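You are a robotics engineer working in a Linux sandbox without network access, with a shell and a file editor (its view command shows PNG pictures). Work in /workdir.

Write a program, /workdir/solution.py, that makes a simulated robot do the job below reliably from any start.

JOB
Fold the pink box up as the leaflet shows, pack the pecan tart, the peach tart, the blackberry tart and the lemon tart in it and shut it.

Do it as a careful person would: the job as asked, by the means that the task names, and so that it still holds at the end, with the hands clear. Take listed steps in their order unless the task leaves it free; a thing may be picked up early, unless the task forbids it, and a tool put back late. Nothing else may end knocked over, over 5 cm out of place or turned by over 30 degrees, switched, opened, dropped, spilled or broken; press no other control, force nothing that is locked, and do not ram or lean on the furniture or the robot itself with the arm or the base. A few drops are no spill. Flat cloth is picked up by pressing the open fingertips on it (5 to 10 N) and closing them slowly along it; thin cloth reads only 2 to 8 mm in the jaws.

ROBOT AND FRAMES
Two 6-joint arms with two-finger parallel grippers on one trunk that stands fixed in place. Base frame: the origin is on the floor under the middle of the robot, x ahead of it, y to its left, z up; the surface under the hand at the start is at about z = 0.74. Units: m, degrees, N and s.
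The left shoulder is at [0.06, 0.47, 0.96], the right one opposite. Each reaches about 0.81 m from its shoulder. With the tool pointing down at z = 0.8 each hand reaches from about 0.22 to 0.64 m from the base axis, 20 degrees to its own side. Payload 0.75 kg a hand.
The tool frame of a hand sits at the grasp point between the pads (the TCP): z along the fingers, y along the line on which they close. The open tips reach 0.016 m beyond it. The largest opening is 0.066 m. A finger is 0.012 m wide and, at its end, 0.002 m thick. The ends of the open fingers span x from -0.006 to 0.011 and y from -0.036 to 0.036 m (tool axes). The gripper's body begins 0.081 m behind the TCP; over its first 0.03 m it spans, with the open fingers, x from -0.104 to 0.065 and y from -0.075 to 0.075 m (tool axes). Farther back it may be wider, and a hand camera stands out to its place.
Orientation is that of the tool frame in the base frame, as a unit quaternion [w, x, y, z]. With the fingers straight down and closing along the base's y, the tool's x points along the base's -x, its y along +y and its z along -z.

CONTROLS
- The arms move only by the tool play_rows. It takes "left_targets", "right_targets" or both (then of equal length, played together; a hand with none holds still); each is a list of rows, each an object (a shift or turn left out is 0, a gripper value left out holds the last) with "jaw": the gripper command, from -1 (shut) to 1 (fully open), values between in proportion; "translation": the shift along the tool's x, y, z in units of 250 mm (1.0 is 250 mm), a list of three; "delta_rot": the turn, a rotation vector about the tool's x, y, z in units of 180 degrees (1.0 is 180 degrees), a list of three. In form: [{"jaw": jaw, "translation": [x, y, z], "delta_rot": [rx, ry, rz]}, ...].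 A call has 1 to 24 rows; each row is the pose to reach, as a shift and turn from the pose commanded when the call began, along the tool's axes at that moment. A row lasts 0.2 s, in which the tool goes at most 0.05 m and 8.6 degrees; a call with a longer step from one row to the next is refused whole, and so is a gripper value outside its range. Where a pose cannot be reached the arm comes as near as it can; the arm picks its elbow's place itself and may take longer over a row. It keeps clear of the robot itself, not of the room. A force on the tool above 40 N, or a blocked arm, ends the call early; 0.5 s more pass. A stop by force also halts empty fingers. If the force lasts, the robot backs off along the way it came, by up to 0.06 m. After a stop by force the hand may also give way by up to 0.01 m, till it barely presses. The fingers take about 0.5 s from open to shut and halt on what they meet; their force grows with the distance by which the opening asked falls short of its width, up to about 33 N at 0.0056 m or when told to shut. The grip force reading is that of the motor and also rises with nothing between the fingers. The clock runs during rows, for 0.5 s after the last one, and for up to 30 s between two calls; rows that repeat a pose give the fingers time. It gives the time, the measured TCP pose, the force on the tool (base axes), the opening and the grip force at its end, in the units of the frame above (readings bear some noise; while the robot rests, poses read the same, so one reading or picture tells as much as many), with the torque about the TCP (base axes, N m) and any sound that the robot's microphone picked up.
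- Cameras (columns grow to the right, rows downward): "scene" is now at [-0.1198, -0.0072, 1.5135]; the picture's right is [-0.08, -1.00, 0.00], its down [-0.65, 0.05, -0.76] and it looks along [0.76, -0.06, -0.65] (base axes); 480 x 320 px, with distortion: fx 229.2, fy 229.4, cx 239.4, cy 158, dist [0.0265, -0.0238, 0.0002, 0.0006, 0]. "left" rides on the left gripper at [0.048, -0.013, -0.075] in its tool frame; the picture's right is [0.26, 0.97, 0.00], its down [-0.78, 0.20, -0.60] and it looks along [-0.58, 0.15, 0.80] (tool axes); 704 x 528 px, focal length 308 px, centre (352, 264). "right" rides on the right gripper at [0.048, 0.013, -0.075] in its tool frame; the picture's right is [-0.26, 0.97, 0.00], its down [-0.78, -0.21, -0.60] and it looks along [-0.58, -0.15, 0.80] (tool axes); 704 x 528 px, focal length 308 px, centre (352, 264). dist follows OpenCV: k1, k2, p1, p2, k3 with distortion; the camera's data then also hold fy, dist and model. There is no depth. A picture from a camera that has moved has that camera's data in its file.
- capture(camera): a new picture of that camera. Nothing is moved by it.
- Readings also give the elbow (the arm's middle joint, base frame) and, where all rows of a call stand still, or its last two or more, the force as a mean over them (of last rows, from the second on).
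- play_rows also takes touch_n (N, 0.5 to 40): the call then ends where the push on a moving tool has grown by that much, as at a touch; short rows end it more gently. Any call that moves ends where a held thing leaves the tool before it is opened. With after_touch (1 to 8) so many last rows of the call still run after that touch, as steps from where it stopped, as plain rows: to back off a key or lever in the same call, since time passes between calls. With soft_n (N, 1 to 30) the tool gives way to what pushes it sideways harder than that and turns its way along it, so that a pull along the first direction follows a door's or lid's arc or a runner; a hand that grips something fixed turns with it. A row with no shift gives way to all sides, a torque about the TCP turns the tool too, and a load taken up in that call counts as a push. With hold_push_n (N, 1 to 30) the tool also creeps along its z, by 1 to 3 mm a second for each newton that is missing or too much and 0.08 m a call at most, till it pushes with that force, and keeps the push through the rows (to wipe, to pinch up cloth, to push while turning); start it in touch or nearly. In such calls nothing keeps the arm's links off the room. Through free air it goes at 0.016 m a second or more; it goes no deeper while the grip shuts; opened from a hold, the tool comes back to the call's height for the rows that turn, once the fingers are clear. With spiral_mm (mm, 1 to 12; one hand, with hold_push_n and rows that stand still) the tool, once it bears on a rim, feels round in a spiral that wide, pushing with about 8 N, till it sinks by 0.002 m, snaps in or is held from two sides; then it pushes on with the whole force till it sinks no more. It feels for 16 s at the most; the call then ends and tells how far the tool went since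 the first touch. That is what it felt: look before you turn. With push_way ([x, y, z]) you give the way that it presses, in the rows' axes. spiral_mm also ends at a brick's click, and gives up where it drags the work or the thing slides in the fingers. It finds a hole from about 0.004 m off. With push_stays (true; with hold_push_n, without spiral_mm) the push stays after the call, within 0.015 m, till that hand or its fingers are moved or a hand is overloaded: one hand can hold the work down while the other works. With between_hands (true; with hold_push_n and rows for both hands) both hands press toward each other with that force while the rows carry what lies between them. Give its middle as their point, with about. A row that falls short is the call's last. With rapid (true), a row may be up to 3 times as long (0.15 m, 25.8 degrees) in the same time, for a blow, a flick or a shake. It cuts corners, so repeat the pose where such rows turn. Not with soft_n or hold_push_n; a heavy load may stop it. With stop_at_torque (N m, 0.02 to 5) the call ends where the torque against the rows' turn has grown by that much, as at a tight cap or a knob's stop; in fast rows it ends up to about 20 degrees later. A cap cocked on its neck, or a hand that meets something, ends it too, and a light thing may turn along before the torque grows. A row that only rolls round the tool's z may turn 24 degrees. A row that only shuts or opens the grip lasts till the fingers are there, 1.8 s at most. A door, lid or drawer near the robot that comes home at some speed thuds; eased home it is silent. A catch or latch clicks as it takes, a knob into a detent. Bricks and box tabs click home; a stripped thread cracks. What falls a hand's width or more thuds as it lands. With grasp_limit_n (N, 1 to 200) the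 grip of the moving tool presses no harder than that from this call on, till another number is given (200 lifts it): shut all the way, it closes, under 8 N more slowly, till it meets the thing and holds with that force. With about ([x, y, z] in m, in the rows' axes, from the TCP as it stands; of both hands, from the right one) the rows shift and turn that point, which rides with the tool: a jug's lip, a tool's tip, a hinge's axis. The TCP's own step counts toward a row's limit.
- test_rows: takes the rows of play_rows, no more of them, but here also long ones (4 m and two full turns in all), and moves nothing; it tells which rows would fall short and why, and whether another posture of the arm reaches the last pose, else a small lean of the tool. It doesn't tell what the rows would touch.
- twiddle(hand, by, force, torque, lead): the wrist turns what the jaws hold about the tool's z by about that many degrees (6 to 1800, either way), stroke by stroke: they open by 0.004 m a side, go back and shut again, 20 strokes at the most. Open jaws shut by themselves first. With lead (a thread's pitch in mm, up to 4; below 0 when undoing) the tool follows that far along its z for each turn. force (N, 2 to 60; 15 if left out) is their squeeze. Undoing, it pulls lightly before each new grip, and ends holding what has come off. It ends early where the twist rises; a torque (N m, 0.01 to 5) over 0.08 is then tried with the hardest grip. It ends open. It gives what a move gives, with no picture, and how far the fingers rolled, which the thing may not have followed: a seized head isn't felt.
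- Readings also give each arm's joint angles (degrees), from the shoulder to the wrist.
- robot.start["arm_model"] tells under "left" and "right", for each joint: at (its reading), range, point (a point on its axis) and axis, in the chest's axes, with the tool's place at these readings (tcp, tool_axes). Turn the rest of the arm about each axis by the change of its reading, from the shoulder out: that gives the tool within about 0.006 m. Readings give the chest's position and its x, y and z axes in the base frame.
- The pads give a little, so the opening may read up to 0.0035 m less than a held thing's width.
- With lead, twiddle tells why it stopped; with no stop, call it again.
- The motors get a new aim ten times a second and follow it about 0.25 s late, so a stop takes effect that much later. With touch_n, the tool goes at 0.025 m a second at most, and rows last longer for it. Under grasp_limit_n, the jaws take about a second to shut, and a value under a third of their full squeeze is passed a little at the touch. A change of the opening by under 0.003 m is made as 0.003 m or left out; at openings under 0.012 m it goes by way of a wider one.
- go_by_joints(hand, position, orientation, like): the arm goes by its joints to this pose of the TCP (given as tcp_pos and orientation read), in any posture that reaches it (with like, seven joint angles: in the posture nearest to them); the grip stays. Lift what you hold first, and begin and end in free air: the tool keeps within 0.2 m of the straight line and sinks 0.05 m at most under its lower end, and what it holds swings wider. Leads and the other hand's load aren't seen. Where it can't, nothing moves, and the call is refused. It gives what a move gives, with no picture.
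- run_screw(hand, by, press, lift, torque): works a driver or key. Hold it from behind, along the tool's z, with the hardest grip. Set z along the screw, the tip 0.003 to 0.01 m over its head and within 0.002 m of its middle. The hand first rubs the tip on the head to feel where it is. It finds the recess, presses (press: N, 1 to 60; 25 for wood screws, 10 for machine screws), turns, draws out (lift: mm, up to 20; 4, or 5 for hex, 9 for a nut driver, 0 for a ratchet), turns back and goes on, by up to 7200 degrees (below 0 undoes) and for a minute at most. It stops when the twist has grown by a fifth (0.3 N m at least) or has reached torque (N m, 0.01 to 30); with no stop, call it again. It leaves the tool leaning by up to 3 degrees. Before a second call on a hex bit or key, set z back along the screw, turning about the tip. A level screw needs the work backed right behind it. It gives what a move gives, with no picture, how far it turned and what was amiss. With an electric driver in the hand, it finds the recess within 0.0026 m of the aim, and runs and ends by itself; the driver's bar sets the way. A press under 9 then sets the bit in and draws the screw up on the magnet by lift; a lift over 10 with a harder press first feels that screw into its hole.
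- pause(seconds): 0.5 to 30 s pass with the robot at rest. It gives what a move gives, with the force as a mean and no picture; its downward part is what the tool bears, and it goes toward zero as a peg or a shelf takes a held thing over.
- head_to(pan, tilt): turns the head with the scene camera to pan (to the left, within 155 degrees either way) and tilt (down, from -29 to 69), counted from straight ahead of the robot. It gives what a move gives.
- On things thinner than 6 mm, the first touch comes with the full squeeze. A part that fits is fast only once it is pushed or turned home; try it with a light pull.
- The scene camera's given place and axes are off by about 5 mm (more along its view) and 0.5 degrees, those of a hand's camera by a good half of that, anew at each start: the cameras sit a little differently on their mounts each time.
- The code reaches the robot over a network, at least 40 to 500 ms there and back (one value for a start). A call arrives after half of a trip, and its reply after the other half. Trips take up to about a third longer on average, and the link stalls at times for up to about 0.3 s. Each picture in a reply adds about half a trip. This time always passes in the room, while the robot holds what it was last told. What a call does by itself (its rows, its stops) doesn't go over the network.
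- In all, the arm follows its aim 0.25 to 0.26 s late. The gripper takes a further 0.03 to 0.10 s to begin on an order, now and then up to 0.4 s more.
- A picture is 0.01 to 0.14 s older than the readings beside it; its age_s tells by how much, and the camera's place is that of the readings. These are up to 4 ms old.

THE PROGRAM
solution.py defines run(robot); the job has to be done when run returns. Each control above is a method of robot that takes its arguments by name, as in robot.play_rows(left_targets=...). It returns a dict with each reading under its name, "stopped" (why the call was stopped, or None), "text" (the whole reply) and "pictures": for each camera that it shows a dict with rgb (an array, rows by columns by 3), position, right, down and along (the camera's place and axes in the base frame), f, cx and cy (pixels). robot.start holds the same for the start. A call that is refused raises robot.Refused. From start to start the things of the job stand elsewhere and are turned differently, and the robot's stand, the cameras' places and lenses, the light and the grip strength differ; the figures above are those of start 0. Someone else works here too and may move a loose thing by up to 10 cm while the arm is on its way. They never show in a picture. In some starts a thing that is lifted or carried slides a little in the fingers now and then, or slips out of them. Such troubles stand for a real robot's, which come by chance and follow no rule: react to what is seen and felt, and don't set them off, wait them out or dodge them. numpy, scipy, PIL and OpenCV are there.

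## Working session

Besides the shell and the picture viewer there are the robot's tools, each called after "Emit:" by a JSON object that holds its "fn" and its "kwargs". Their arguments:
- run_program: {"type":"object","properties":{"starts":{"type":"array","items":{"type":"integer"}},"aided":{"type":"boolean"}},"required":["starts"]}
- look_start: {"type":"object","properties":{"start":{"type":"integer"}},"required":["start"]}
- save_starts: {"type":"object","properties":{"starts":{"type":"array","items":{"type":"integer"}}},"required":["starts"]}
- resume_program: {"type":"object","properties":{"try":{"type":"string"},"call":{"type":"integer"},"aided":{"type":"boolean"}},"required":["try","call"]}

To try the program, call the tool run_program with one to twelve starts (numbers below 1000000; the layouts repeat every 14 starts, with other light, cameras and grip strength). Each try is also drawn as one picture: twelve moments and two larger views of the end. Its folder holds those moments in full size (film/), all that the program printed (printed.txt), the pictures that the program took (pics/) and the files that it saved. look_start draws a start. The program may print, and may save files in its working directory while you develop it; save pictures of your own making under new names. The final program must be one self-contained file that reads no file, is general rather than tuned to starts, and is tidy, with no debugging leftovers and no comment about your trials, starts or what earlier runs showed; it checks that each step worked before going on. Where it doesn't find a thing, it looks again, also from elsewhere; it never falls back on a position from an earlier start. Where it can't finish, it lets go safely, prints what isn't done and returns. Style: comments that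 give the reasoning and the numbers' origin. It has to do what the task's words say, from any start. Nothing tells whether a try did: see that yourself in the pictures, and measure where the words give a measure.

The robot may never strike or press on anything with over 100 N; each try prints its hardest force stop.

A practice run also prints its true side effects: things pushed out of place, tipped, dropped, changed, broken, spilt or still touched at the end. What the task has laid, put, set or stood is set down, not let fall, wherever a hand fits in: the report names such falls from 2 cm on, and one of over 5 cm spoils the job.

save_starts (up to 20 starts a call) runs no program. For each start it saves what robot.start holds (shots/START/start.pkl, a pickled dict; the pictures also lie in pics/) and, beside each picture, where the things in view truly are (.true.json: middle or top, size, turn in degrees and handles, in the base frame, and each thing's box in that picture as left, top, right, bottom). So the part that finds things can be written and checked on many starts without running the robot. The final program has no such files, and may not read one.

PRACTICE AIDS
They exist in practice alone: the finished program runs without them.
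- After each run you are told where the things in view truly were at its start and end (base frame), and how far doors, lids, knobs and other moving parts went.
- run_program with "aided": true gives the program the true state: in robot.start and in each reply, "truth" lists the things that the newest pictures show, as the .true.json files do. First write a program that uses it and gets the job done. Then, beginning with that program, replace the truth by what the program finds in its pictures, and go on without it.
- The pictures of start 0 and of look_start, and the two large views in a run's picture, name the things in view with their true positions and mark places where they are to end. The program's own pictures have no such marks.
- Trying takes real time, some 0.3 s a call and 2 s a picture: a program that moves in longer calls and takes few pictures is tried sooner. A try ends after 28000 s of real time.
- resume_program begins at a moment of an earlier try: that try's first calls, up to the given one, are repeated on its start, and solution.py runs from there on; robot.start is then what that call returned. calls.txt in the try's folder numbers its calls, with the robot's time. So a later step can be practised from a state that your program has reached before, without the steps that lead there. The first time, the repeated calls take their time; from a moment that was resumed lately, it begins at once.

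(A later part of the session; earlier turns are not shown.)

View /workdir/dbg/scenes.png

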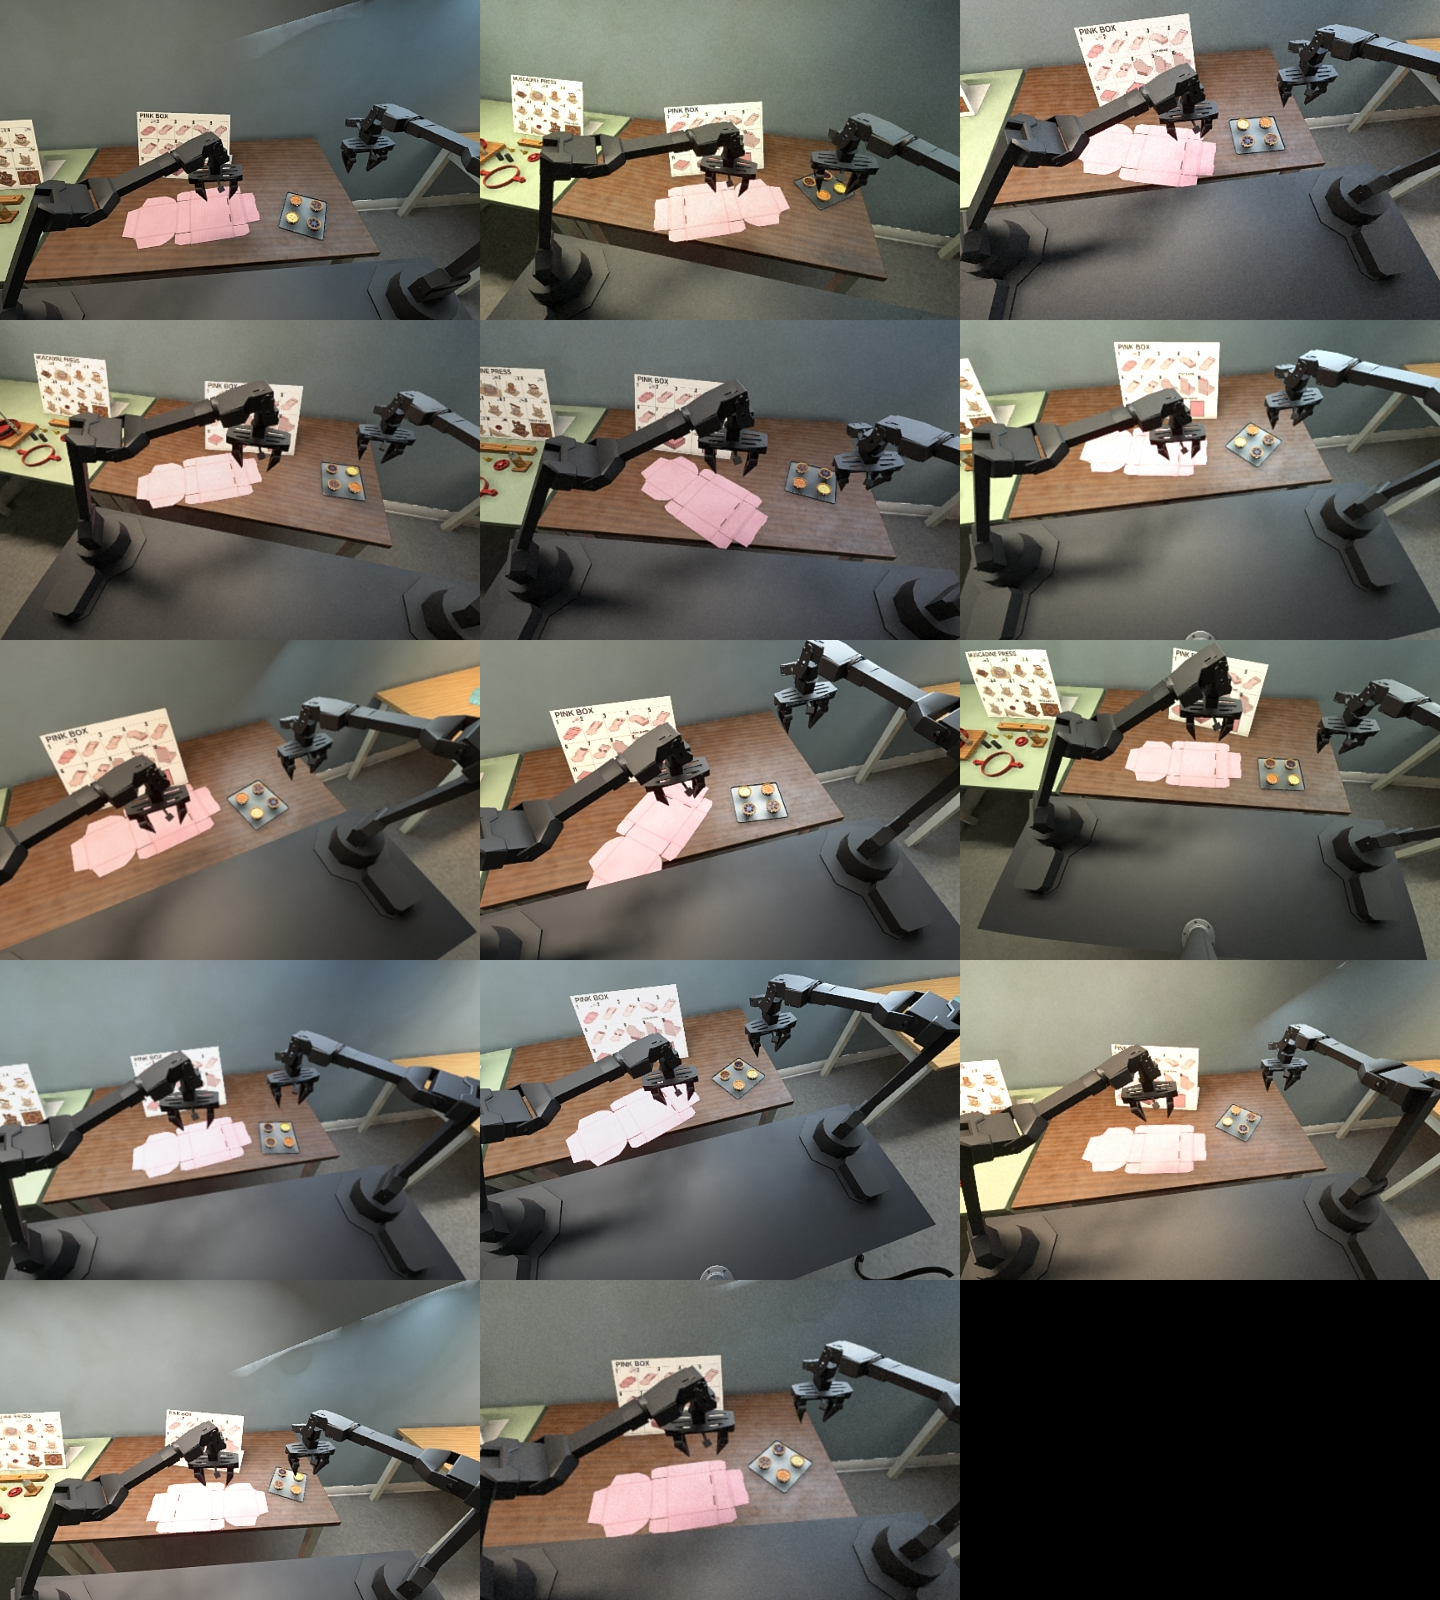

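```bash
cd /workdir && python3 -c "
import json,pickle
for i in range(14):
    T={}
    for c in ['scene','left','right']:
        for t in json.load(open(f'shots/{i}/pics/000_{c}.true.json'))['things']:
            T[t['name']]=t
    d=pickle.load(open(f'shots/{i}/start.pkl','rb'))
    print('---',i,d['left_tcp_pos'],d['right_tcp_pos'],d['head pan, tilt'], d['chest position'], d['arm_model']['left']['point'][1], d['arm_model']['right']['point'][1],d['pictures']['scene']['position'])
    for n,t in T.items():
        if i<2 or n in('pink box','small baking sheet') or 'tart' in n: print('  ',{k:v for k,v in t.items() if k!='box'})
    print('  names',[n for n in T if 'tart' not in n])
"
```

```text
--- 0 [0.3512, 0.0254, 0.9686] [0.4022, -0.4342, 1.0047] [-4.7, 40.4] [-0.0001, 0.0001, 0.9599] [0.06, 0.47, 0.0] [0.06, -0.47, 0.0] [-0.1198 -0.0072  1.5135]
   {'name': 'pink box', 'centre': [0.462, 0.066, 0.741], 'size': [0.153, 0.163, 0.003], 'yaw': 5.0, 'tilt': 0, 'foot_top_z': [0.74, 0.743]}
   {'name': 'pecan tart', 'centre': [0.445, -0.363, 0.755], 'size': [0.051, 0.051, 0.022], 'yaw': 66.0, 'tilt': 0, 'foot_top_z': [0.744, 0.766]}
   {'name': 'pink box inside', 'top': [0.462, 0.067, 0.743], 'size': [0.126, 0.126], 'yaw': 5.0}
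   {'name': 'peach tart', 'centre': [0.479, -0.288, 0.755], 'size': [0.051, 0.051, 0.022], 'yaw': 103.0, 'tilt': 0, 'foot_top_z': [0.744, 0.766]}
   {'name': 'blackberry tart', 'centre': [0.363, -0.326, 0.755], 'size': [0.051, 0.051, 0.022], 'yaw': 140.0, 'tilt': 0, 'foot_top_z': [0.744, 0.766]}
   {'name': 'lemon tart', 'centre': [0.397, -0.251, 0.755], 'size': [0.051, 0.051, 0.022], 'yaw': 177.0, 'tilt': 0, 'foot_top_z': [0.744, 0.766]}
   {'name': 'pink box left side', 'centre': [0.361, 0.057, 0.741], 'moves': 'turns', 'axis': [-0.09, 1.0, 0.0], 'pivot': [0.386, 0.059, 0.741], 'now': -0.0, 'shut_open': [90.0, 0.0]}
   {'name': 'pink box left front ear', 'centre': [0.37, -0.05, 0.741], 'handles': [[0.382, -0.072, 0.741]], 'moves': 'turns', 'axis': [-1.0, -0.09, 0.0], 'pivot': [0.367, -0.021, 0.741], 'now': -0.0, 'shut_open': [90.0, 0.0]}
   {'name': 'pink box front wall', 'centre': [0.472, -0.041, 0.741], 'moves': 'turns', 'axis': [-1.0, -0.09, 0.0], 'pivot': [0.469, -0.015, 0.741], 'now': -0.0, 'shut_open': [90.0, 0.0]}
   {'name': 'pink box left back ear', 'centre': [0.352, 0.163, 0.741], 'handles': [[0.36, 0.186, 0.741]], 'moves': 'turns', 'axis': [1.0, 0.09, 0.0], 'pivot': [0.353, 0.135, 0.741], 'now': 0.0, 'shut_open': [90.0, 0.0]}
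   {'name': 'pink box wall top', 'centre': [0.474, -0.07, 0.741], 'moves': 'turns', 'axis': [-1.0, -0.09, 0.0], 'pivot': [0.474, -0.066, 0.741], 'now': -0.0, 'shut_open': [90.0, 0.0]}
   {'name': 'pink box inner wall', 'centre': [0.477, -0.098, 0.741], 'handles': [[0.478, -0.115, 0.741]], 'moves': 'turns', 'axis': [-1.0, -0.09, 0.0], 'pivot': [0.474, -0.073, 0.741], 'now': 0.0, 'shut_open': [90.0, 0.0]}
   {'name': 'small baking sheet', 'centre': [0.421, -0.307, 0.744], 'size': [0.17, 0.19, 0.009], 'yaw': 66.0, 'tilt': 0, 'foot_top_z': [0.74, 0.749]}
   {'name': 'pink box back wall', 'centre': [0.453, 0.173, 0.741], 'moves': 'turns', 'axis': [1.0, 0.09, 0.0], 'pivot': [0.455, 0.147, 0.741], 'now': -0.0, 'shut_open': [90.0, 0.0]}
   {'name': 'pink box right side', 'centre': [0.564, 0.075, 0.741], 'moves': 'turns', 'axis': [0.09, -1.0, 0.0], 'pivot': [0.539, 0.072, 0.741], 'now': -0.0, 'shut_open': [90.0, 0.0]}
   {'name': 'pink box right front ear', 'centre': [0.573, -0.033, 0.741], 'handles': [[0.571, -0.055, 0.741]], 'moves': 'turns', 'axis': [-1.0, -0.09, 0.0], 'pivot': [0.571, -0.003, 0.741], 'now': -0.0, 'shut_open': [90.0, 0.0]}
  names ['pink box', 'pink box inside', 'pink box left side', 'pink box left front ear', 'pink box front wall', 'pink box left back ear', 'pink box wall top', 'pink box inner wall', 'small baking sheet', 'pink box back wall', 'pink box right side', 'pink box right front ear']
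--- 1 [0.34, 0.0913, 0.9817] [0.3702, -0.1928, 1.0168] [12.0, 41.0] [-0.0001, 0.0001, 0.9599] [0.06, 0.47, 0.0] [0.06, -0.47, 0.0] [-0.1219  0.0181  1.5125]
   {'name': 'pink box', 'centre': [0.434, 0.19, 0.741], 'size': [0.153, 0.163, 0.003], 'yaw': -159.0, 'tilt': 0, 'foot_top_z': [0.74, 0.743]}
   {'name': 'pecan tart', 'centre': [0.645, -0.215, 0.755], 'size': [0.051, 0.051, 0.022], 'yaw': -143.0, 'tilt': 0, 'foot_top_z': [0.744, 0.766]}
   {'name': 'pink box inside', 'top': [0.435, 0.189, 0.743], 'size': [0.126, 0.126], 'yaw': -159.0}
   {'name': 'peach tart', 'centre': [0.58, -0.264, 0.755], 'size': [0.051, 0.051, 0.022], 'yaw': -106.0, 'tilt': 0, 'foot_top_z': [0.744, 0.766]}
   {'name': 'blackberry tart', 'centre': [0.699, -0.287, 0.755], 'size': [0.051, 0.051, 0.022], 'yaw': -69.0, 'tilt': 0, 'foot_top_z': [0.744, 0.766]}
   {'name': 'lemon tart', 'centre': [0.634, -0.336, 0.755], 'size': [0.051, 0.051, 0.022], 'yaw': -32.0, 'tilt': 0, 'foot_top_z': [0.744, 0.766]}
   {'name': 'pink box right back ear', 'centre': [0.378, 0.054, 0.741], 'handles': [[0.39, 0.035, 0.741]], 'moves': 'turns', 'axis': [-0.93, -0.37, 0.0], 'pivot': [0.367, 0.08, 0.741], 'now': 0.0, 'shut_open': [90.0, 0.0]}
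   {'name': 'pink box right side', 'centre': [0.339, 0.153, 0.741], 'moves': 'turns', 'axis': [-0.37, 0.93, 0.0], 'pivot': [0.363, 0.162, 0.741], 'now': -0.0, 'shut_open': [90.0, 0.0]}
   {'name': 'pink box back wall', 'centre': [0.473, 0.091, 0.741], 'moves': 'turns', 'axis': [-0.93, -0.37, 0.0], 'pivot': [0.464, 0.114, 0.741], 'now': -0.0, 'shut_open': [90.0, 0.0]}
   {'name': 'pink box right lid wing', 'centre': [0.426, -0.041, 0.741], 'handles': [[0.416, -0.058, 0.741]], 'moves': 'turns', 'axis': [-0.37, 0.93, 0.0], 'pivot': [0.444, -0.031, 0.741], 'now': 0.0, 'shut_open': [90.0, 0.0]}
   {'name': 'pink box right front ear', 'centre': [0.3, 0.253, 0.741], 'handles': [[0.295, 0.276, 0.741]], 'moves': 'turns', 'axis': [0.93, 0.37, 0.0], 'pivot': [0.31, 0.226, 0.741], 'now': -0.0, 'shut_open': [90.0, 0.0]}
   {'name': 'pink box lid', 'centre': [0.511, -0.004, 0.741], 'moves': 'turns', 'axis': [-0.93, -0.37, 0.0], 'pivot': [0.482, 0.067, 0.741], 'now': 0.0, 'shut_open': [90.0, 0.0]}
   {'name': 'pink box front wall', 'centre': [0.395, 0.29, 0.741], 'moves': 'turns', 'axis': [0.93, 0.37, 0.0], 'pivot': [0.404, 0.266, 0.741], 'now': -0.0, 'shut_open': [90.0, 0.0]}
   {'name': 'pink box left back ear', 'centre': [0.568, 0.128, 0.741], 'handles': [[0.566, 0.104, 0.741]], 'moves': 'turns', 'axis': [-0.93, -0.37, 0.0], 'pivot': [0.558, 0.155, 0.741], 'now': 0.0, 'shut_open': [90.0, 0.0]}
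   {'name': 'pink box wall top', 'centre': [0.384, 0.317, 0.741], 'moves': 'turns', 'axis': [0.93, 0.37, 0.0], 'pivot': [0.385, 0.314, 0.741], 'now': -0.0, 'shut_open': [90.0, 0.0]}
   {'name': 'pink box left side', 'centre': [0.529, 0.228, 0.741], 'moves': 'turns', 'axis': [0.37, -0.93, 0.0], 'pivot': [0.505, 0.218, 0.741], 'now': -0.0, 'shut_open': [90.0, 0.0]}
  names ['pink box', 'pink box inside', 'pink box right back ear', 'pink box right side', 'pink box back wall', 'pink box right lid wing', 'pink box right front ear', 'pink box lid', 'pink box front wall', 'pink box left back ear', 'pink box wall top', 'pink box left side']
--- 2 [0.2845, -0.0394, 0.9443] [0.3446, -0.3684, 0.9743] [-8.1, 58.2] [0.0001, -0.0001, 0.9599] [0.06, 0.47, 0.0] [0.06, -0.47, 0.0] [-0.1371 -0.0099  1.4887]
   {'name': 'pink box', 'centre': [0.366, 0.053, 0.741], 'size': [0.153, 0.163, 0.003], 'yaw': -15.0, 'tilt': 0, 'foot_top_z': [0.74, 0.743]}
   {'name': 'pecan tart', 'centre': [0.362, -0.354, 0.755], 'size': [0.051, 0.051, 0.022], 'yaw': -2.0, 'tilt': 0, 'foot_top_z': [0.744, 0.766]}
   {'name': 'peach tart', 'centre': [0.444, -0.356, 0.755], 'size': [0.051, 0.051, 0.022], 'yaw': 35.0, 'tilt': 0, 'foot_top_z': [0.744, 0.766]}
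   {'name': 'blackberry tart', 'centre': [0.365, -0.264, 0.755], 'size': [0.051, 0.051, 0.022], 'yaw': 72.0, 'tilt': 0, 'foot_top_z': [0.744, 0.766]}
   {'name': 'lemon tart', 'centre': [0.447, -0.266, 0.755], 'size': [0.051, 0.051, 0.022], 'yaw': 109.0, 'tilt': 0, 'foot_top_z': [0.744, 0.766]}
   {'name': 'small baking sheet', 'centre': [0.405, -0.31, 0.744], 'size': [0.17, 0.19, 0.009], 'yaw': -2.0, 'tilt': 0, 'foot_top_z': [0.74, 0.749]}
  names ['pink box', 'pink box inside', 'pink box left front ear', 'pink box front wall', 'pink box wall top', 'pink box inner wall', 'pink box left side', 'small baking sheet', 'pink box right front ear', 'pink box right side', 'pink box left back ear', 'pink box back wall']
--- 3 [0.2811, 0.067, 1.0574] [0.464, -0.2808, 0.9781] [11.9, 50.5] [0.0, -0.0, 0.9598] [0.06, 0.47, 0.0] [0.06, -0.47, 0.0] [-0.1298  0.0163  1.4988]
   {'name': 'pink box', 'centre': [0.469, 0.258, 0.741], 'size': [0.153, 0.163, 0.003], 'yaw': 24.0, 'tilt': 0, 'foot_top_z': [0.74, 0.743]}
   {'name': 'pecan tart', 'centre': [0.511, -0.235, 0.755], 'size': [0.051, 0.051, 0.022], 'yaw': -88.0, 'tilt': 0, 'foot_top_z': [0.744, 0.766]}
   {'name': 'peach tart', 'centre': [0.514, -0.317, 0.755], 'size': [0.051, 0.051, 0.022], 'yaw': -51.0, 'tilt': 0, 'foot_top_z': [0.744, 0.766]}
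   {'name': 'blackberry tart', 'centre': [0.601, -0.231, 0.755], 'size': [0.051, 0.051, 0.022], 'yaw': -14.0, 'tilt': 0, 'foot_top_z': [0.744, 0.766]}
   {'name': 'lemon tart', 'centre': [0.604, -0.313, 0.755], 'size': [0.051, 0.051, 0.022], 'yaw': 23.0, 'tilt': 0, 'foot_top_z': [0.744, 0.766]}
   {'name': 'small baking sheet', 'centre': [0.558, -0.274, 0.744], 'size': [0.17, 0.19, 0.009], 'yaw': -88.0, 'tilt': 0, 'foot_top_z': [0.74, 0.749]}
  names ['pink box', 'pink box inside', 'small baking sheet', 'pink box left front ear', 'pink box left side', 'pink box front wall', 'pink box wall top', 'pink box left back ear', 'pink box inner wall']
--- 4 [0.2878, 0.0154, 1.0512] [0.3213, -0.3189, 0.9796] [5.4, 49.2] [0.0002, 0.0001, 0.9603] [0.06, 0.47, 0.0] [0.06, -0.47, 0.0] [-0.1273  0.0075  1.5005]
   {'name': 'pink box', 'centre': [0.392, 0.07, 0.741], 'size': [0.153, 0.163, 0.003], 'yaw': -31.0, 'tilt': 0, 'foot_top_z': [0.74, 0.743]}
   {'name': 'pecan tart', 'centre': [0.587, -0.27, 0.755], 'size': [0.051, 0.051, 0.022], 'yaw': 166.0, 'tilt': 0, 'foot_top_z': [0.744, 0.766]}
   {'name': 'peach tart', 'centre': [0.508, -0.251, 0.755], 'size': [0.051, 0.051, 0.022], 'yaw': -157.0, 'tilt': 0, 'foot_top_z': [0.744, 0.766]}
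   {'name': 'blackberry tart', 'centre': [0.566, -0.358, 0.755], 'size': [0.051, 0.051, 0.022], 'yaw': -120.0, 'tilt': 0, 'foot_top_z': [0.744, 0.766]}
   {'name': 'lemon tart', 'centre': [0.486, -0.338, 0.755], 'size': [0.051, 0.051, 0.022], 'yaw': -83.0, 'tilt': 0, 'foot_top_z': [0.744, 0.766]}
   {'name': 'small baking sheet', 'centre': [0.537, -0.304, 0.744], 'size': [0.17, 0.19, 0.009], 'yaw': 166.0, 'tilt': 0, 'foot_top_z': [0.74, 0.749]}
  names ['pink box', 'pink box inside', 'pink box left front ear', 'pink box front wall', 'small baking sheet', 'pink box wall top', 'pink box inner wall', 'pink box left side', 'pink box right front ear', 'pink box right side', 'pink box left back ear', 'pink box back wall']
--- 5 [0.287, 0.0001, 0.9447] [0.3336, -0.3351, 0.9814] [-7.6, 58.2] [-0.0001, 0.0001, 0.96] [0.06, 0.47, 0.0] [0.06, -0.47, 0.0] [-0.1371 -0.0094  1.4887]
   {'name': 'pink box', 'centre': [0.477, 0.072, 0.741], 'size': [0.153, 0.163, 0.003], 'yaw': -9.0, 'tilt': 0, 'foot_top_z': [0.74, 0.743]}
   {'name': 'pecan tart', 'centre': [0.458, -0.381, 0.755], 'size': [0.051, 0.051, 0.022], 'yaw': 41.0, 'tilt': 0, 'foot_top_z': [0.744, 0.766]}
   {'name': 'peach tart', 'centre': [0.52, -0.328, 0.755], 'size': [0.051, 0.051, 0.022], 'yaw': 78.0, 'tilt': 0, 'foot_top_z': [0.744, 0.766]}
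   {'name': 'blackberry tart', 'centre': [0.399, -0.313, 0.755], 'size': [0.051, 0.051, 0.022], 'yaw': 115.0, 'tilt': 0, 'foot_top_z': [0.744, 0.766]}
   {'name': 'lemon tart', 'centre': [0.461, -0.26, 0.755], 'size': [0.051, 0.051, 0.022], 'yaw': 152.0, 'tilt': 0, 'foot_top_z': [0.744, 0.766]}
   {'name': 'small baking sheet', 'centre': [0.459, -0.32, 0.744], 'size': [0.17, 0.19, 0.009], 'yaw': 41.0, 'tilt': 0, 'foot_top_z': [0.74, 0.749]}
  names ['pink box', 'pink box inside', 'pink box left front ear', 'pink box left side', 'small baking sheet', 'pink box front wall', 'pink box wall top', 'pink box inner wall', 'pink box left back ear', 'pink box back wall', 'pink box right front ear', 'pink box right side']
--- 6 [0.2869, 0.0011, 0.9449] [0.2779, -0.4024, 0.9839] [-23.3, 50.3] [-0.0, -0.0002, 0.96] [0.06, 0.47, 0.0] [0.06, -0.47, 0.0] [-0.1345 -0.0313  1.4989]
   {'name': 'pink box', 'centre': [0.468, 0.009, 0.741], 'size': [0.153, 0.163, 0.003], 'yaw': 6.0, 'tilt': 0, 'foot_top_z': [0.74, 0.743]}
   {'name': 'pecan tart', 'centre': [0.444, -0.359, 0.755], 'size': [0.051, 0.051, 0.022], 'yaw': 104.0, 'tilt': 0, 'foot_top_z': [0.744, 0.766]}
   {'name': 'peach tart', 'centre': [0.425, -0.279, 0.755], 'size': [0.051, 0.051, 0.022], 'yaw': 141.0, 'tilt': 0, 'foot_top_z': [0.744, 0.766]}
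   {'name': 'blackberry tart', 'centre': [0.357, -0.38, 0.755], 'size': [0.051, 0.051, 0.022], 'yaw': 178.0, 'tilt': 0, 'foot_top_z': [0.744, 0.766]}
   {'name': 'lemon tart', 'centre': [0.338, -0.3, 0.755], 'size': [0.051, 0.051, 0.022], 'yaw': -145.0, 'tilt': 0, 'foot_top_z': [0.744, 0.766]}
   {'name': 'small baking sheet', 'centre': [0.391, -0.33, 0.744], 'size': [0.17, 0.19, 0.009], 'yaw': 104.0, 'tilt': 0, 'foot_top_z': [0.74, 0.749]}
  names ['pink box', 'pink box inside', 'pink box left side', 'pink box left back ear', 'pink box left front ear', 'small baking sheet', 'pink box back wall', 'pink box left lid wing', 'pink box front wall', 'pink box wall top', 'pink box inner wall', 'pink box lid']
--- 7 [0.2872, -0.0103, 1.0041] [0.3809, -0.3763, 1.0774] [-15.5, 51.9] [-0.0001, -0.0001, 0.9601] [0.06, 0.47, 0.0] [0.06, -0.47, 0.0] [-0.1324 -0.0207  1.4968]
   {'name': 'pink box', 'centre': [0.421, 0.044, 0.741], 'size': [0.153, 0.163, 0.003], 'yaw': 46.0, 'tilt': 0, 'foot_top_z': [0.74, 0.743]}
   {'name': 'pecan tart', 'centre': [0.345, -0.341, 0.755], 'size': [0.051, 0.051, 0.022], 'yaw': -8.0, 'tilt': 0, 'foot_top_z': [0.744, 0.766]}
   {'name': 'peach tart', 'centre': [0.426, -0.352, 0.755], 'size': [0.051, 0.051, 0.022], 'yaw': 29.0, 'tilt': 0, 'foot_top_z': [0.744, 0.766]}
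   {'name': 'blackberry tart', 'centre': [0.357, -0.252, 0.755], 'size': [0.051, 0.051, 0.022], 'yaw': 66.0, 'tilt': 0, 'foot_top_z': [0.744, 0.766]}
   {'name': 'lemon tart', 'centre': [0.438, -0.263, 0.755], 'size': [0.051, 0.051, 0.022], 'yaw': 103.0, 'tilt': 0, 'foot_top_z': [0.744, 0.766]}
   {'name': 'small baking sheet', 'centre': [0.392, -0.302, 0.744], 'size': [0.17, 0.19, 0.009], 'yaw': -8.0, 'tilt': 0, 'foot_top_z': [0.74, 0.749]}
  names ['pink box', 'pink box inside', 'pink box left back ear', 'pink box left side', 'pink box back wall', 'pink box left lid wing', 'pink box left front ear', 'pink box lid', 'pink box front wall', 'small baking sheet', 'pink box wall top', 'pink box right back ear']
--- 8 [0.288, 0.0162, 1.0674] [0.3341, -0.3748, 0.9941] [4.0, 61.6] [-0.0, -0.0001, 0.96] [0.06, 0.47, 0.0] [0.06, -0.47, 0.0] [-0.1407  0.0047  1.4846]
   {'name': 'pink box', 'centre': [0.445, 0.049, 0.741], 'size': [0.153, 0.163, 0.003], 'yaw': 1.0, 'tilt': 0, 'foot_top_z': [0.74, 0.743]}
   {'name': 'pecan tart', 'centre': [0.453, -0.267, 0.755], 'size': [0.051, 0.051, 0.022], 'yaw': -179.0, 'tilt': 0, 'foot_top_z': [0.744, 0.766]}
   {'name': 'peach tart', 'centre': [0.371, -0.269, 0.755], 'size': [0.051, 0.051, 0.022], 'yaw': -142.0, 'tilt': 0, 'foot_top_z': [0.744, 0.766]}
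   {'name': 'blackberry tart', 'centre': [0.455, -0.357, 0.755], 'size': [0.051, 0.051, 0.022], 'yaw': -105.0, 'tilt': 0, 'foot_top_z': [0.744, 0.766]}
   {'name': 'lemon tart', 'centre': [0.373, -0.359, 0.755], 'size': [0.051, 0.051, 0.022], 'yaw': -68.0, 'tilt': 0, 'foot_top_z': [0.744, 0.766]}
   {'name': 'small baking sheet', 'centre': [0.413, -0.313, 0.744], 'size': [0.17, 0.19, 0.009], 'yaw': -179.0, 'tilt': 0, 'foot_top_z': [0.74, 0.749]}
  names ['pink box', 'pink box inside', 'small baking sheet', 'pink box left side', 'pink box left front ear', 'pink box left back ear', 'pink box front wall', 'pink box wall top', 'pink box inner wall', 'pink box back wall', 'pink box left lid wing', 'pink box right side']
--- 9 [0.2838, 0.0495, 1.0634] [0.3338, -0.2508, 1.0627] [-10.1, 45.8] [-0.0001, -0.0002, 0.9601] [0.06, 0.47, 0.0] [0.06, -0.47, 0.0] [-0.1252 -0.0145  1.5054]
   {'name': 'pink box', 'centre': [0.473, 0.034, 0.741], 'size': [0.153, 0.163, 0.003], 'yaw': 7.0, 'tilt': 0, 'foot_top_z': [0.74, 0.743]}
   {'name': 'pecan tart', 'centre': [0.4, -0.243, 0.755], 'size': [0.051, 0.051, 0.022], 'yaw': -99.0, 'tilt': 0, 'foot_top_z': [0.744, 0.766]}
   {'name': 'peach tart', 'centre': [0.388, -0.324, 0.755], 'size': [0.051, 0.051, 0.022], 'yaw': -62.0, 'tilt': 0, 'foot_top_z': [0.744, 0.766]}
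   {'name': 'blackberry tart', 'centre': [0.489, -0.257, 0.755], 'size': [0.051, 0.051, 0.022], 'yaw': -25.0, 'tilt': 0, 'foot_top_z': [0.744, 0.766]}
   {'name': 'lemon tart', 'centre': [0.477, -0.338, 0.755], 'size': [0.051, 0.051, 0.022], 'yaw': 12.0, 'tilt': 0, 'foot_top_z': [0.744, 0.766]}
   {'name': 'small baking sheet', 'centre': [0.438, -0.291, 0.744], 'size': [0.17, 0.19, 0.009], 'yaw': -99.0, 'tilt': 0, 'foot_top_z': [0.74, 0.749]}
  names ['pink box', 'pink box inside', 'pink box left side', 'small baking sheet', 'pink box left back ear', 'pink box left front ear', 'pink box left lid wing', 'pink box back wall', 'pink box inner wall', 'pink box wall top', 'pink box front wall', 'pink box lid']
--- 10 [0.2875, -0.0061, 0.9436] [0.3584, -0.3266, 0.9967] [-15.5, 58.0] [0.0001, 0.0001, 0.96] [0.06, 0.47, 0.0] [0.06, -0.47, 0.0] [-0.1388 -0.0189  1.489 ]
   {'name': 'pink box', 'centre': [0.419, 0.103, 0.741], 'size': [0.153, 0.163, 0.003], 'yaw': 18.0, 'tilt': 0, 'foot_top_z': [0.74, 0.743]}
   {'name': 'pecan tart', 'centre': [0.499, -0.234, 0.755], 'size': [0.051, 0.051, 0.022], 'yaw': -151.0, 'tilt': 0, 'foot_top_z': [0.744, 0.766]}
   {'name': 'peach tart', 'centre': [0.427, -0.274, 0.755], 'size': [0.051, 0.051, 0.022], 'yaw': -114.0, 'tilt': 0, 'foot_top_z': [0.744, 0.766]}
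   {'name': 'blackberry tart', 'centre': [0.542, -0.312, 0.755], 'size': [0.051, 0.051, 0.022], 'yaw': -77.0, 'tilt': 0, 'foot_top_z': [0.744, 0.766]}
   {'name': 'lemon tart', 'centre': [0.471, -0.352, 0.755], 'size': [0.051, 0.051, 0.022], 'yaw': -40.0, 'tilt': 0, 'foot_top_z': [0.744, 0.766]}
   {'name': 'small baking sheet', 'centre': [0.485, -0.293, 0.744], 'size': [0.17, 0.19, 0.009], 'yaw': -151.0, 'tilt': 0, 'foot_top_z': [0.74, 0.749]}
  names ['pink box', 'pink box inside', 'pink box left front ear', 'pink box left side', 'pink box front wall', 'pink box wall top', 'pink box left back ear', 'pink box inner wall', 'small baking sheet', 'pink box back wall', 'pink box right front ear', 'pink box right side']
--- 11 [0.346, 0.0672, 1.0348] [0.4522, -0.3708, 1.0139] [-7.7, 47.0] [0.0001, -0.0001, 0.96] [0.06, 0.47, 0.0] [0.06, -0.47, 0.0] [-0.1256 -0.011   1.5037]
   {'name': 'pink box', 'centre': [0.437, 0.082, 0.741], 'size': [0.153, 0.163, 0.003], 'yaw': -7.0, 'tilt': 0, 'foot_top_z': [0.74, 0.743]}
   {'name': 'pecan tart', 'centre': [0.543, -0.351, 0.755], 'size': [0.051, 0.051, 0.022], 'yaw': 49.0, 'tilt': 0, 'foot_top_z': [0.744, 0.766]}
   {'name': 'peach tart', 'centre': [0.597, -0.289, 0.755], 'size': [0.051, 0.051, 0.022], 'yaw': 86.0, 'tilt': 0, 'foot_top_z': [0.744, 0.766]}
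   {'name': 'blackberry tart', 'centre': [0.475, -0.291, 0.755], 'size': [0.051, 0.051, 0.022], 'yaw': 123.0, 'tilt': 0, 'foot_top_z': [0.744, 0.766]}
   {'name': 'lemon tart', 'centre': [0.529, -0.23, 0.755], 'size': [0.051, 0.051, 0.022], 'yaw': 160.0, 'tilt': 0, 'foot_top_z': [0.744, 0.766]}
   {'name': 'small baking sheet', 'centre': [0.536, -0.29, 0.744], 'size': [0.17, 0.19, 0.009], 'yaw': 49.0, 'tilt': 0, 'foot_top_z': [0.74, 0.749]}
  names ['pink box', 'pink box inside', 'small baking sheet', 'pink box left side', 'pink box left front ear', 'pink box front wall', 'pink box left back ear', 'pink box wall top', 'pink box back wall', 'pink box inner wall', 'pink box right side', 'pink box right front ear']
--- 12 [0.3507, 0.034, 1.023] [0.3647, -0.2695, 1.0341] [-3.8, 36.2] [0.0, -0.0, 0.9598] [0.06, 0.47, 0.0] [0.06, -0.47, 0.0] [-0.1169 -0.0059  1.52  ]
   {'name': 'pink box', 'centre': [0.474, 0.147, 0.741], 'size': [0.153, 0.163, 0.003], 'yaw': 179.0, 'tilt': 0, 'foot_top_z': [0.74, 0.743]}
   {'name': 'pecan tart', 'centre': [0.546, -0.257, 0.755], 'size': [0.051, 0.051, 0.022], 'yaw': -116.0, 'tilt': 0, 'foot_top_z': [0.744, 0.766]}
   {'name': 'peach tart', 'centre': [0.511, -0.331, 0.755], 'size': [0.051, 0.051, 0.022], 'yaw': -79.0, 'tilt': 0, 'foot_top_z': [0.744, 0.766]}
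   {'name': 'blackberry tart', 'centre': [0.627, -0.295, 0.755], 'size': [0.051, 0.051, 0.022], 'yaw': -42.0, 'tilt': 0, 'foot_top_z': [0.744, 0.766]}
   {'name': 'lemon tart', 'centre': [0.592, -0.369, 0.755], 'size': [0.051, 0.051, 0.022], 'yaw': -5.0, 'tilt': 0, 'foot_top_z': [0.744, 0.766]}
   {'name': 'small baking sheet', 'centre': [0.569, -0.313, 0.744], 'size': [0.17, 0.19, 0.009], 'yaw': -116.0, 'tilt': 0, 'foot_top_z': [0.74, 0.749]}
  names ['pink box', 'pink box inside', 'pink box right back ear', 'pink box right lid wing', 'pink box right side', 'pink box back wall', 'pink box lid', 'pink box lid flap', 'small baking sheet', 'pink box left back ear', 'pink box right front ear', 'pink box left lid wing']
--- 13 [0.2882, 0.0088, 1.039] [0.4003, -0.321, 1.0136] [-4.2, 46.6] [-0.0001, -0.0001, 0.96] [0.06, 0.47, 0.0] [0.06, -0.47, 0.0] [-0.1247 -0.0059  1.5043]
   {'name': 'pink box', 'centre': [0.35, 0.053, 0.741], 'size': [0.153, 0.163, 0.003], 'yaw': 4.0, 'tilt': 0, 'foot_top_z': [0.74, 0.743]}
   {'name': 'pecan tart', 'centre': [0.443, -0.221, 0.755], 'size': [0.051, 0.051, 0.022], 'yaw': -139.0, 'tilt': 0, 'foot_top_z': [0.744, 0.766]}
   {'name': 'peach tart', 'centre': [0.381, -0.275, 0.755], 'size': [0.051, 0.051, 0.022], 'yaw': -102.0, 'tilt': 0, 'foot_top_z': [0.744, 0.766]}
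   {'name': 'blackberry tart', 'centre': [0.501, -0.29, 0.755], 'size': [0.051, 0.051, 0.022], 'yaw': -65.0, 'tilt': 0, 'foot_top_z': [0.744, 0.766]}
   {'name': 'lemon tart', 'centre': [0.439, -0.343, 0.755], 'size': [0.051, 0.051, 0.022], 'yaw': -28.0, 'tilt': 0, 'foot_top_z': [0.744, 0.766]}
   {'name': 'small baking sheet', 'centre': [0.441, -0.282, 0.744], 'size': [0.17, 0.19, 0.009], 'yaw': -139.0, 'tilt': 0, 'foot_top_z': [0.74, 0.749]}
  names ['pink box', 'pink box inside', 'small baking sheet', 'pink box left side', 'pink box left front ear', 'pink box front wall', 'pink box wall top', 'pink box inner wall', 'pink box left back ear', 'pink box back wall', 'pink box right side', 'pink box right front ear']
```

```bash
cd /workdir && python3 -c "
from PIL import Image
for c in ['left','right']:
    ims=[Image.open(f'shots/{i}/pics/000_{c}.png').rotate(180).resize((469,352)) for i in range(14)]
    W=Image.new('RGB',(469*4,352*4))
    for i,im in enumerate(ims): W.paste(im,((i%4)*469,(i//4)*352))
    W.save(f'dbg/{c}s.png')
"
```

```text
(no output)
```

View /workdir/dbg/lefts.png

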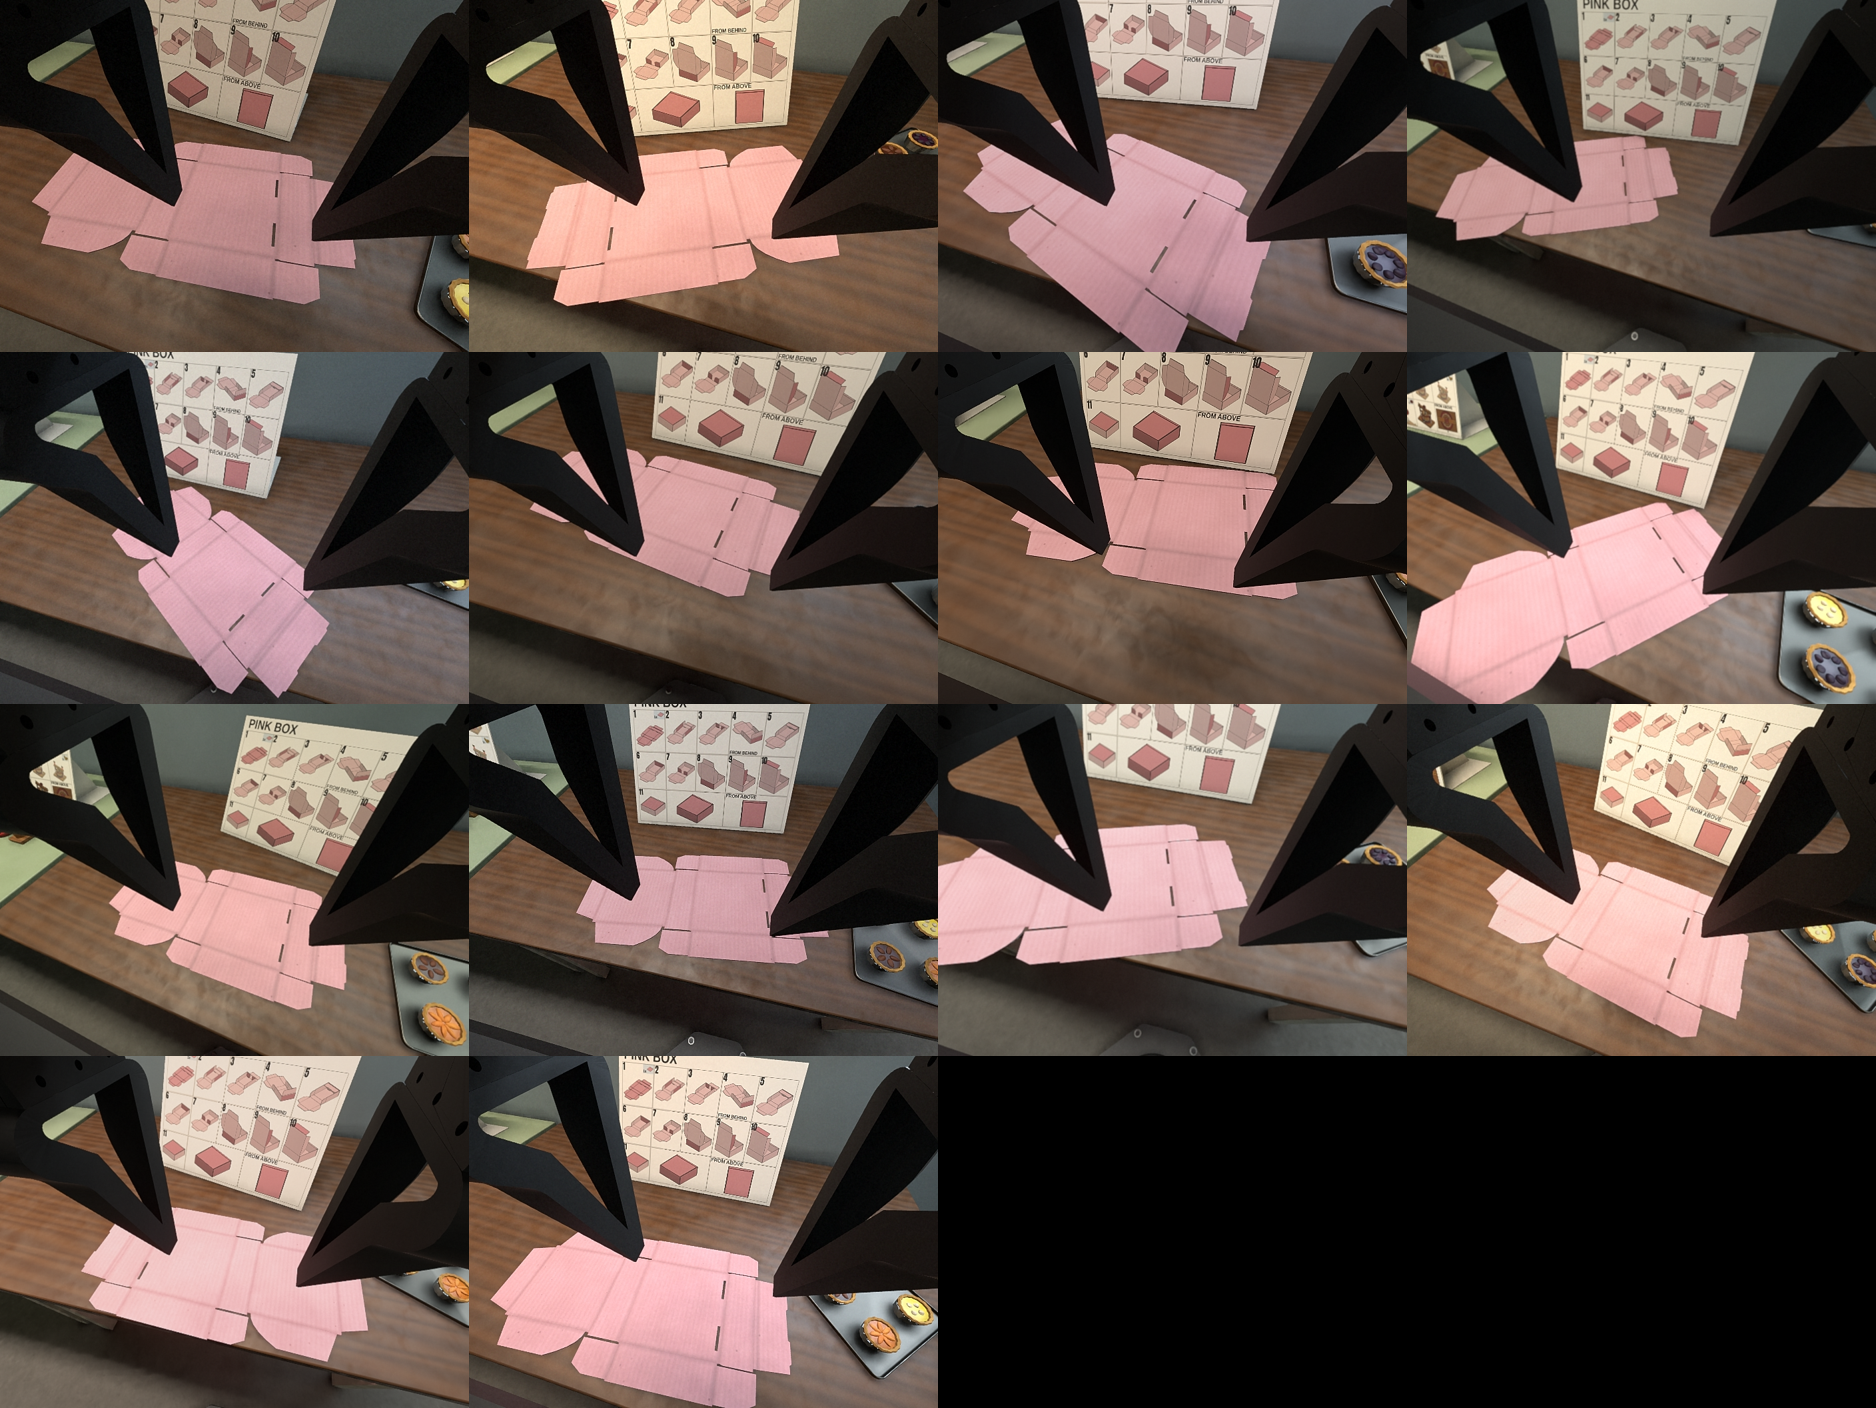

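```bash
cd /workdir && cat > solution.py <<'EOF'
import numpy as np, json
from scipy.spatial.transform import Rotation as Rot, Slerp
from PIL import Image

def quat_R(q): return Rot.from_quat([q[1],q[2],q[3],q[0]]).as_matrix()
def R_quat(R):
    q=Rot.from_matrix(R).as_quat(); return [q[3],q[0],q[1],q[2]]
DOWN=np.diag([-1.,1,-1])
def Rz(a): return Rot.from_euler('z',a,degrees=True).as_matrix()
def Ry(a): return Rot.from_euler('y',a,degrees=True).as_matrix()
def Rx(a): return Rot.from_euler('x',a,degrees=True).as_matrix()

class Bot:
    def __init__(s,robot):
        s.r=robot; s.last=robot.start
        s.cmd={h:(np.array(s.last[h+'_tcp_pos']),quat_R(s.last[h+'_orientation'])) for h in('left','right')}
    def go(s,h,p,R,jaw=None,**kw):
        p=np.array(p,float)
        p0,R0=s.cmd[h]
        rv=Rot.from_matrix(R0.T@R).as_rotvec()
        n=int(max(np.linalg.norm(p-p0)/0.04,np.degrees(np.linalg.norm(rv))/7))+1
        P=[(p0+(p-p0)*k/n,R0@Rot.from_rotvec(rv*k/n).as_matrix()) for k in range(1,n+1)]
        for i in range(0,n,24):
            pc,Rc=s.cmd[h]; rows=[]
            for pp,RR in P[i:i+24]:
                r={'translation':list(Rc.T@(pp-pc)/0.25),'delta_rot':list(Rot.from_matrix(Rc.T@RR).as_rotvec()/np.pi)}
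                if jaw is not None: r['jaw']=jaw
                rows.append(r)
            s.last=s.r.play_rows(**{h+'_targets':rows},**kw)
            s.cmd[h]=(pp,RR)
        print(h,'cmd',np.round(p,4),'got',s.last[h+'_tcp_pos'],'dR',np.round(np.degrees(Rot.from_matrix(quat_R(s.last[h+'_orientation'])@R.T).as_rotvec()),2),s.last[h+'_ft_force'],s.last['stopped'], list(s.last.get('pictures',{}).keys()))
        return s.last

def run(robot):
    b=Bot(robot)
    b.go('left',[0.45,0.12,0.98],Ry(-35)@DOWN)
    print(b.last['text'])
    robot.capture(camera='left')
    for p in ([0.56,0.2,0.95],[0.58,0.1,0.95],[0.58,0.0,0.95],[0.58,0.0,0.87],[0.58,0.1,0.87],[0.58,0.2,0.87]):
        b.go('left',p,Ry(-35)@DOWN)
        r=robot.capture(camera='left')
    print(r['text'])
    print({k:v for k,v in r.items() if k not in('pictures','text')})
    b.go('left',[0.35,0.3,1.0],DOWN)
    robot.capture(camera='scene')
EOF
```

```text
(no output)
```

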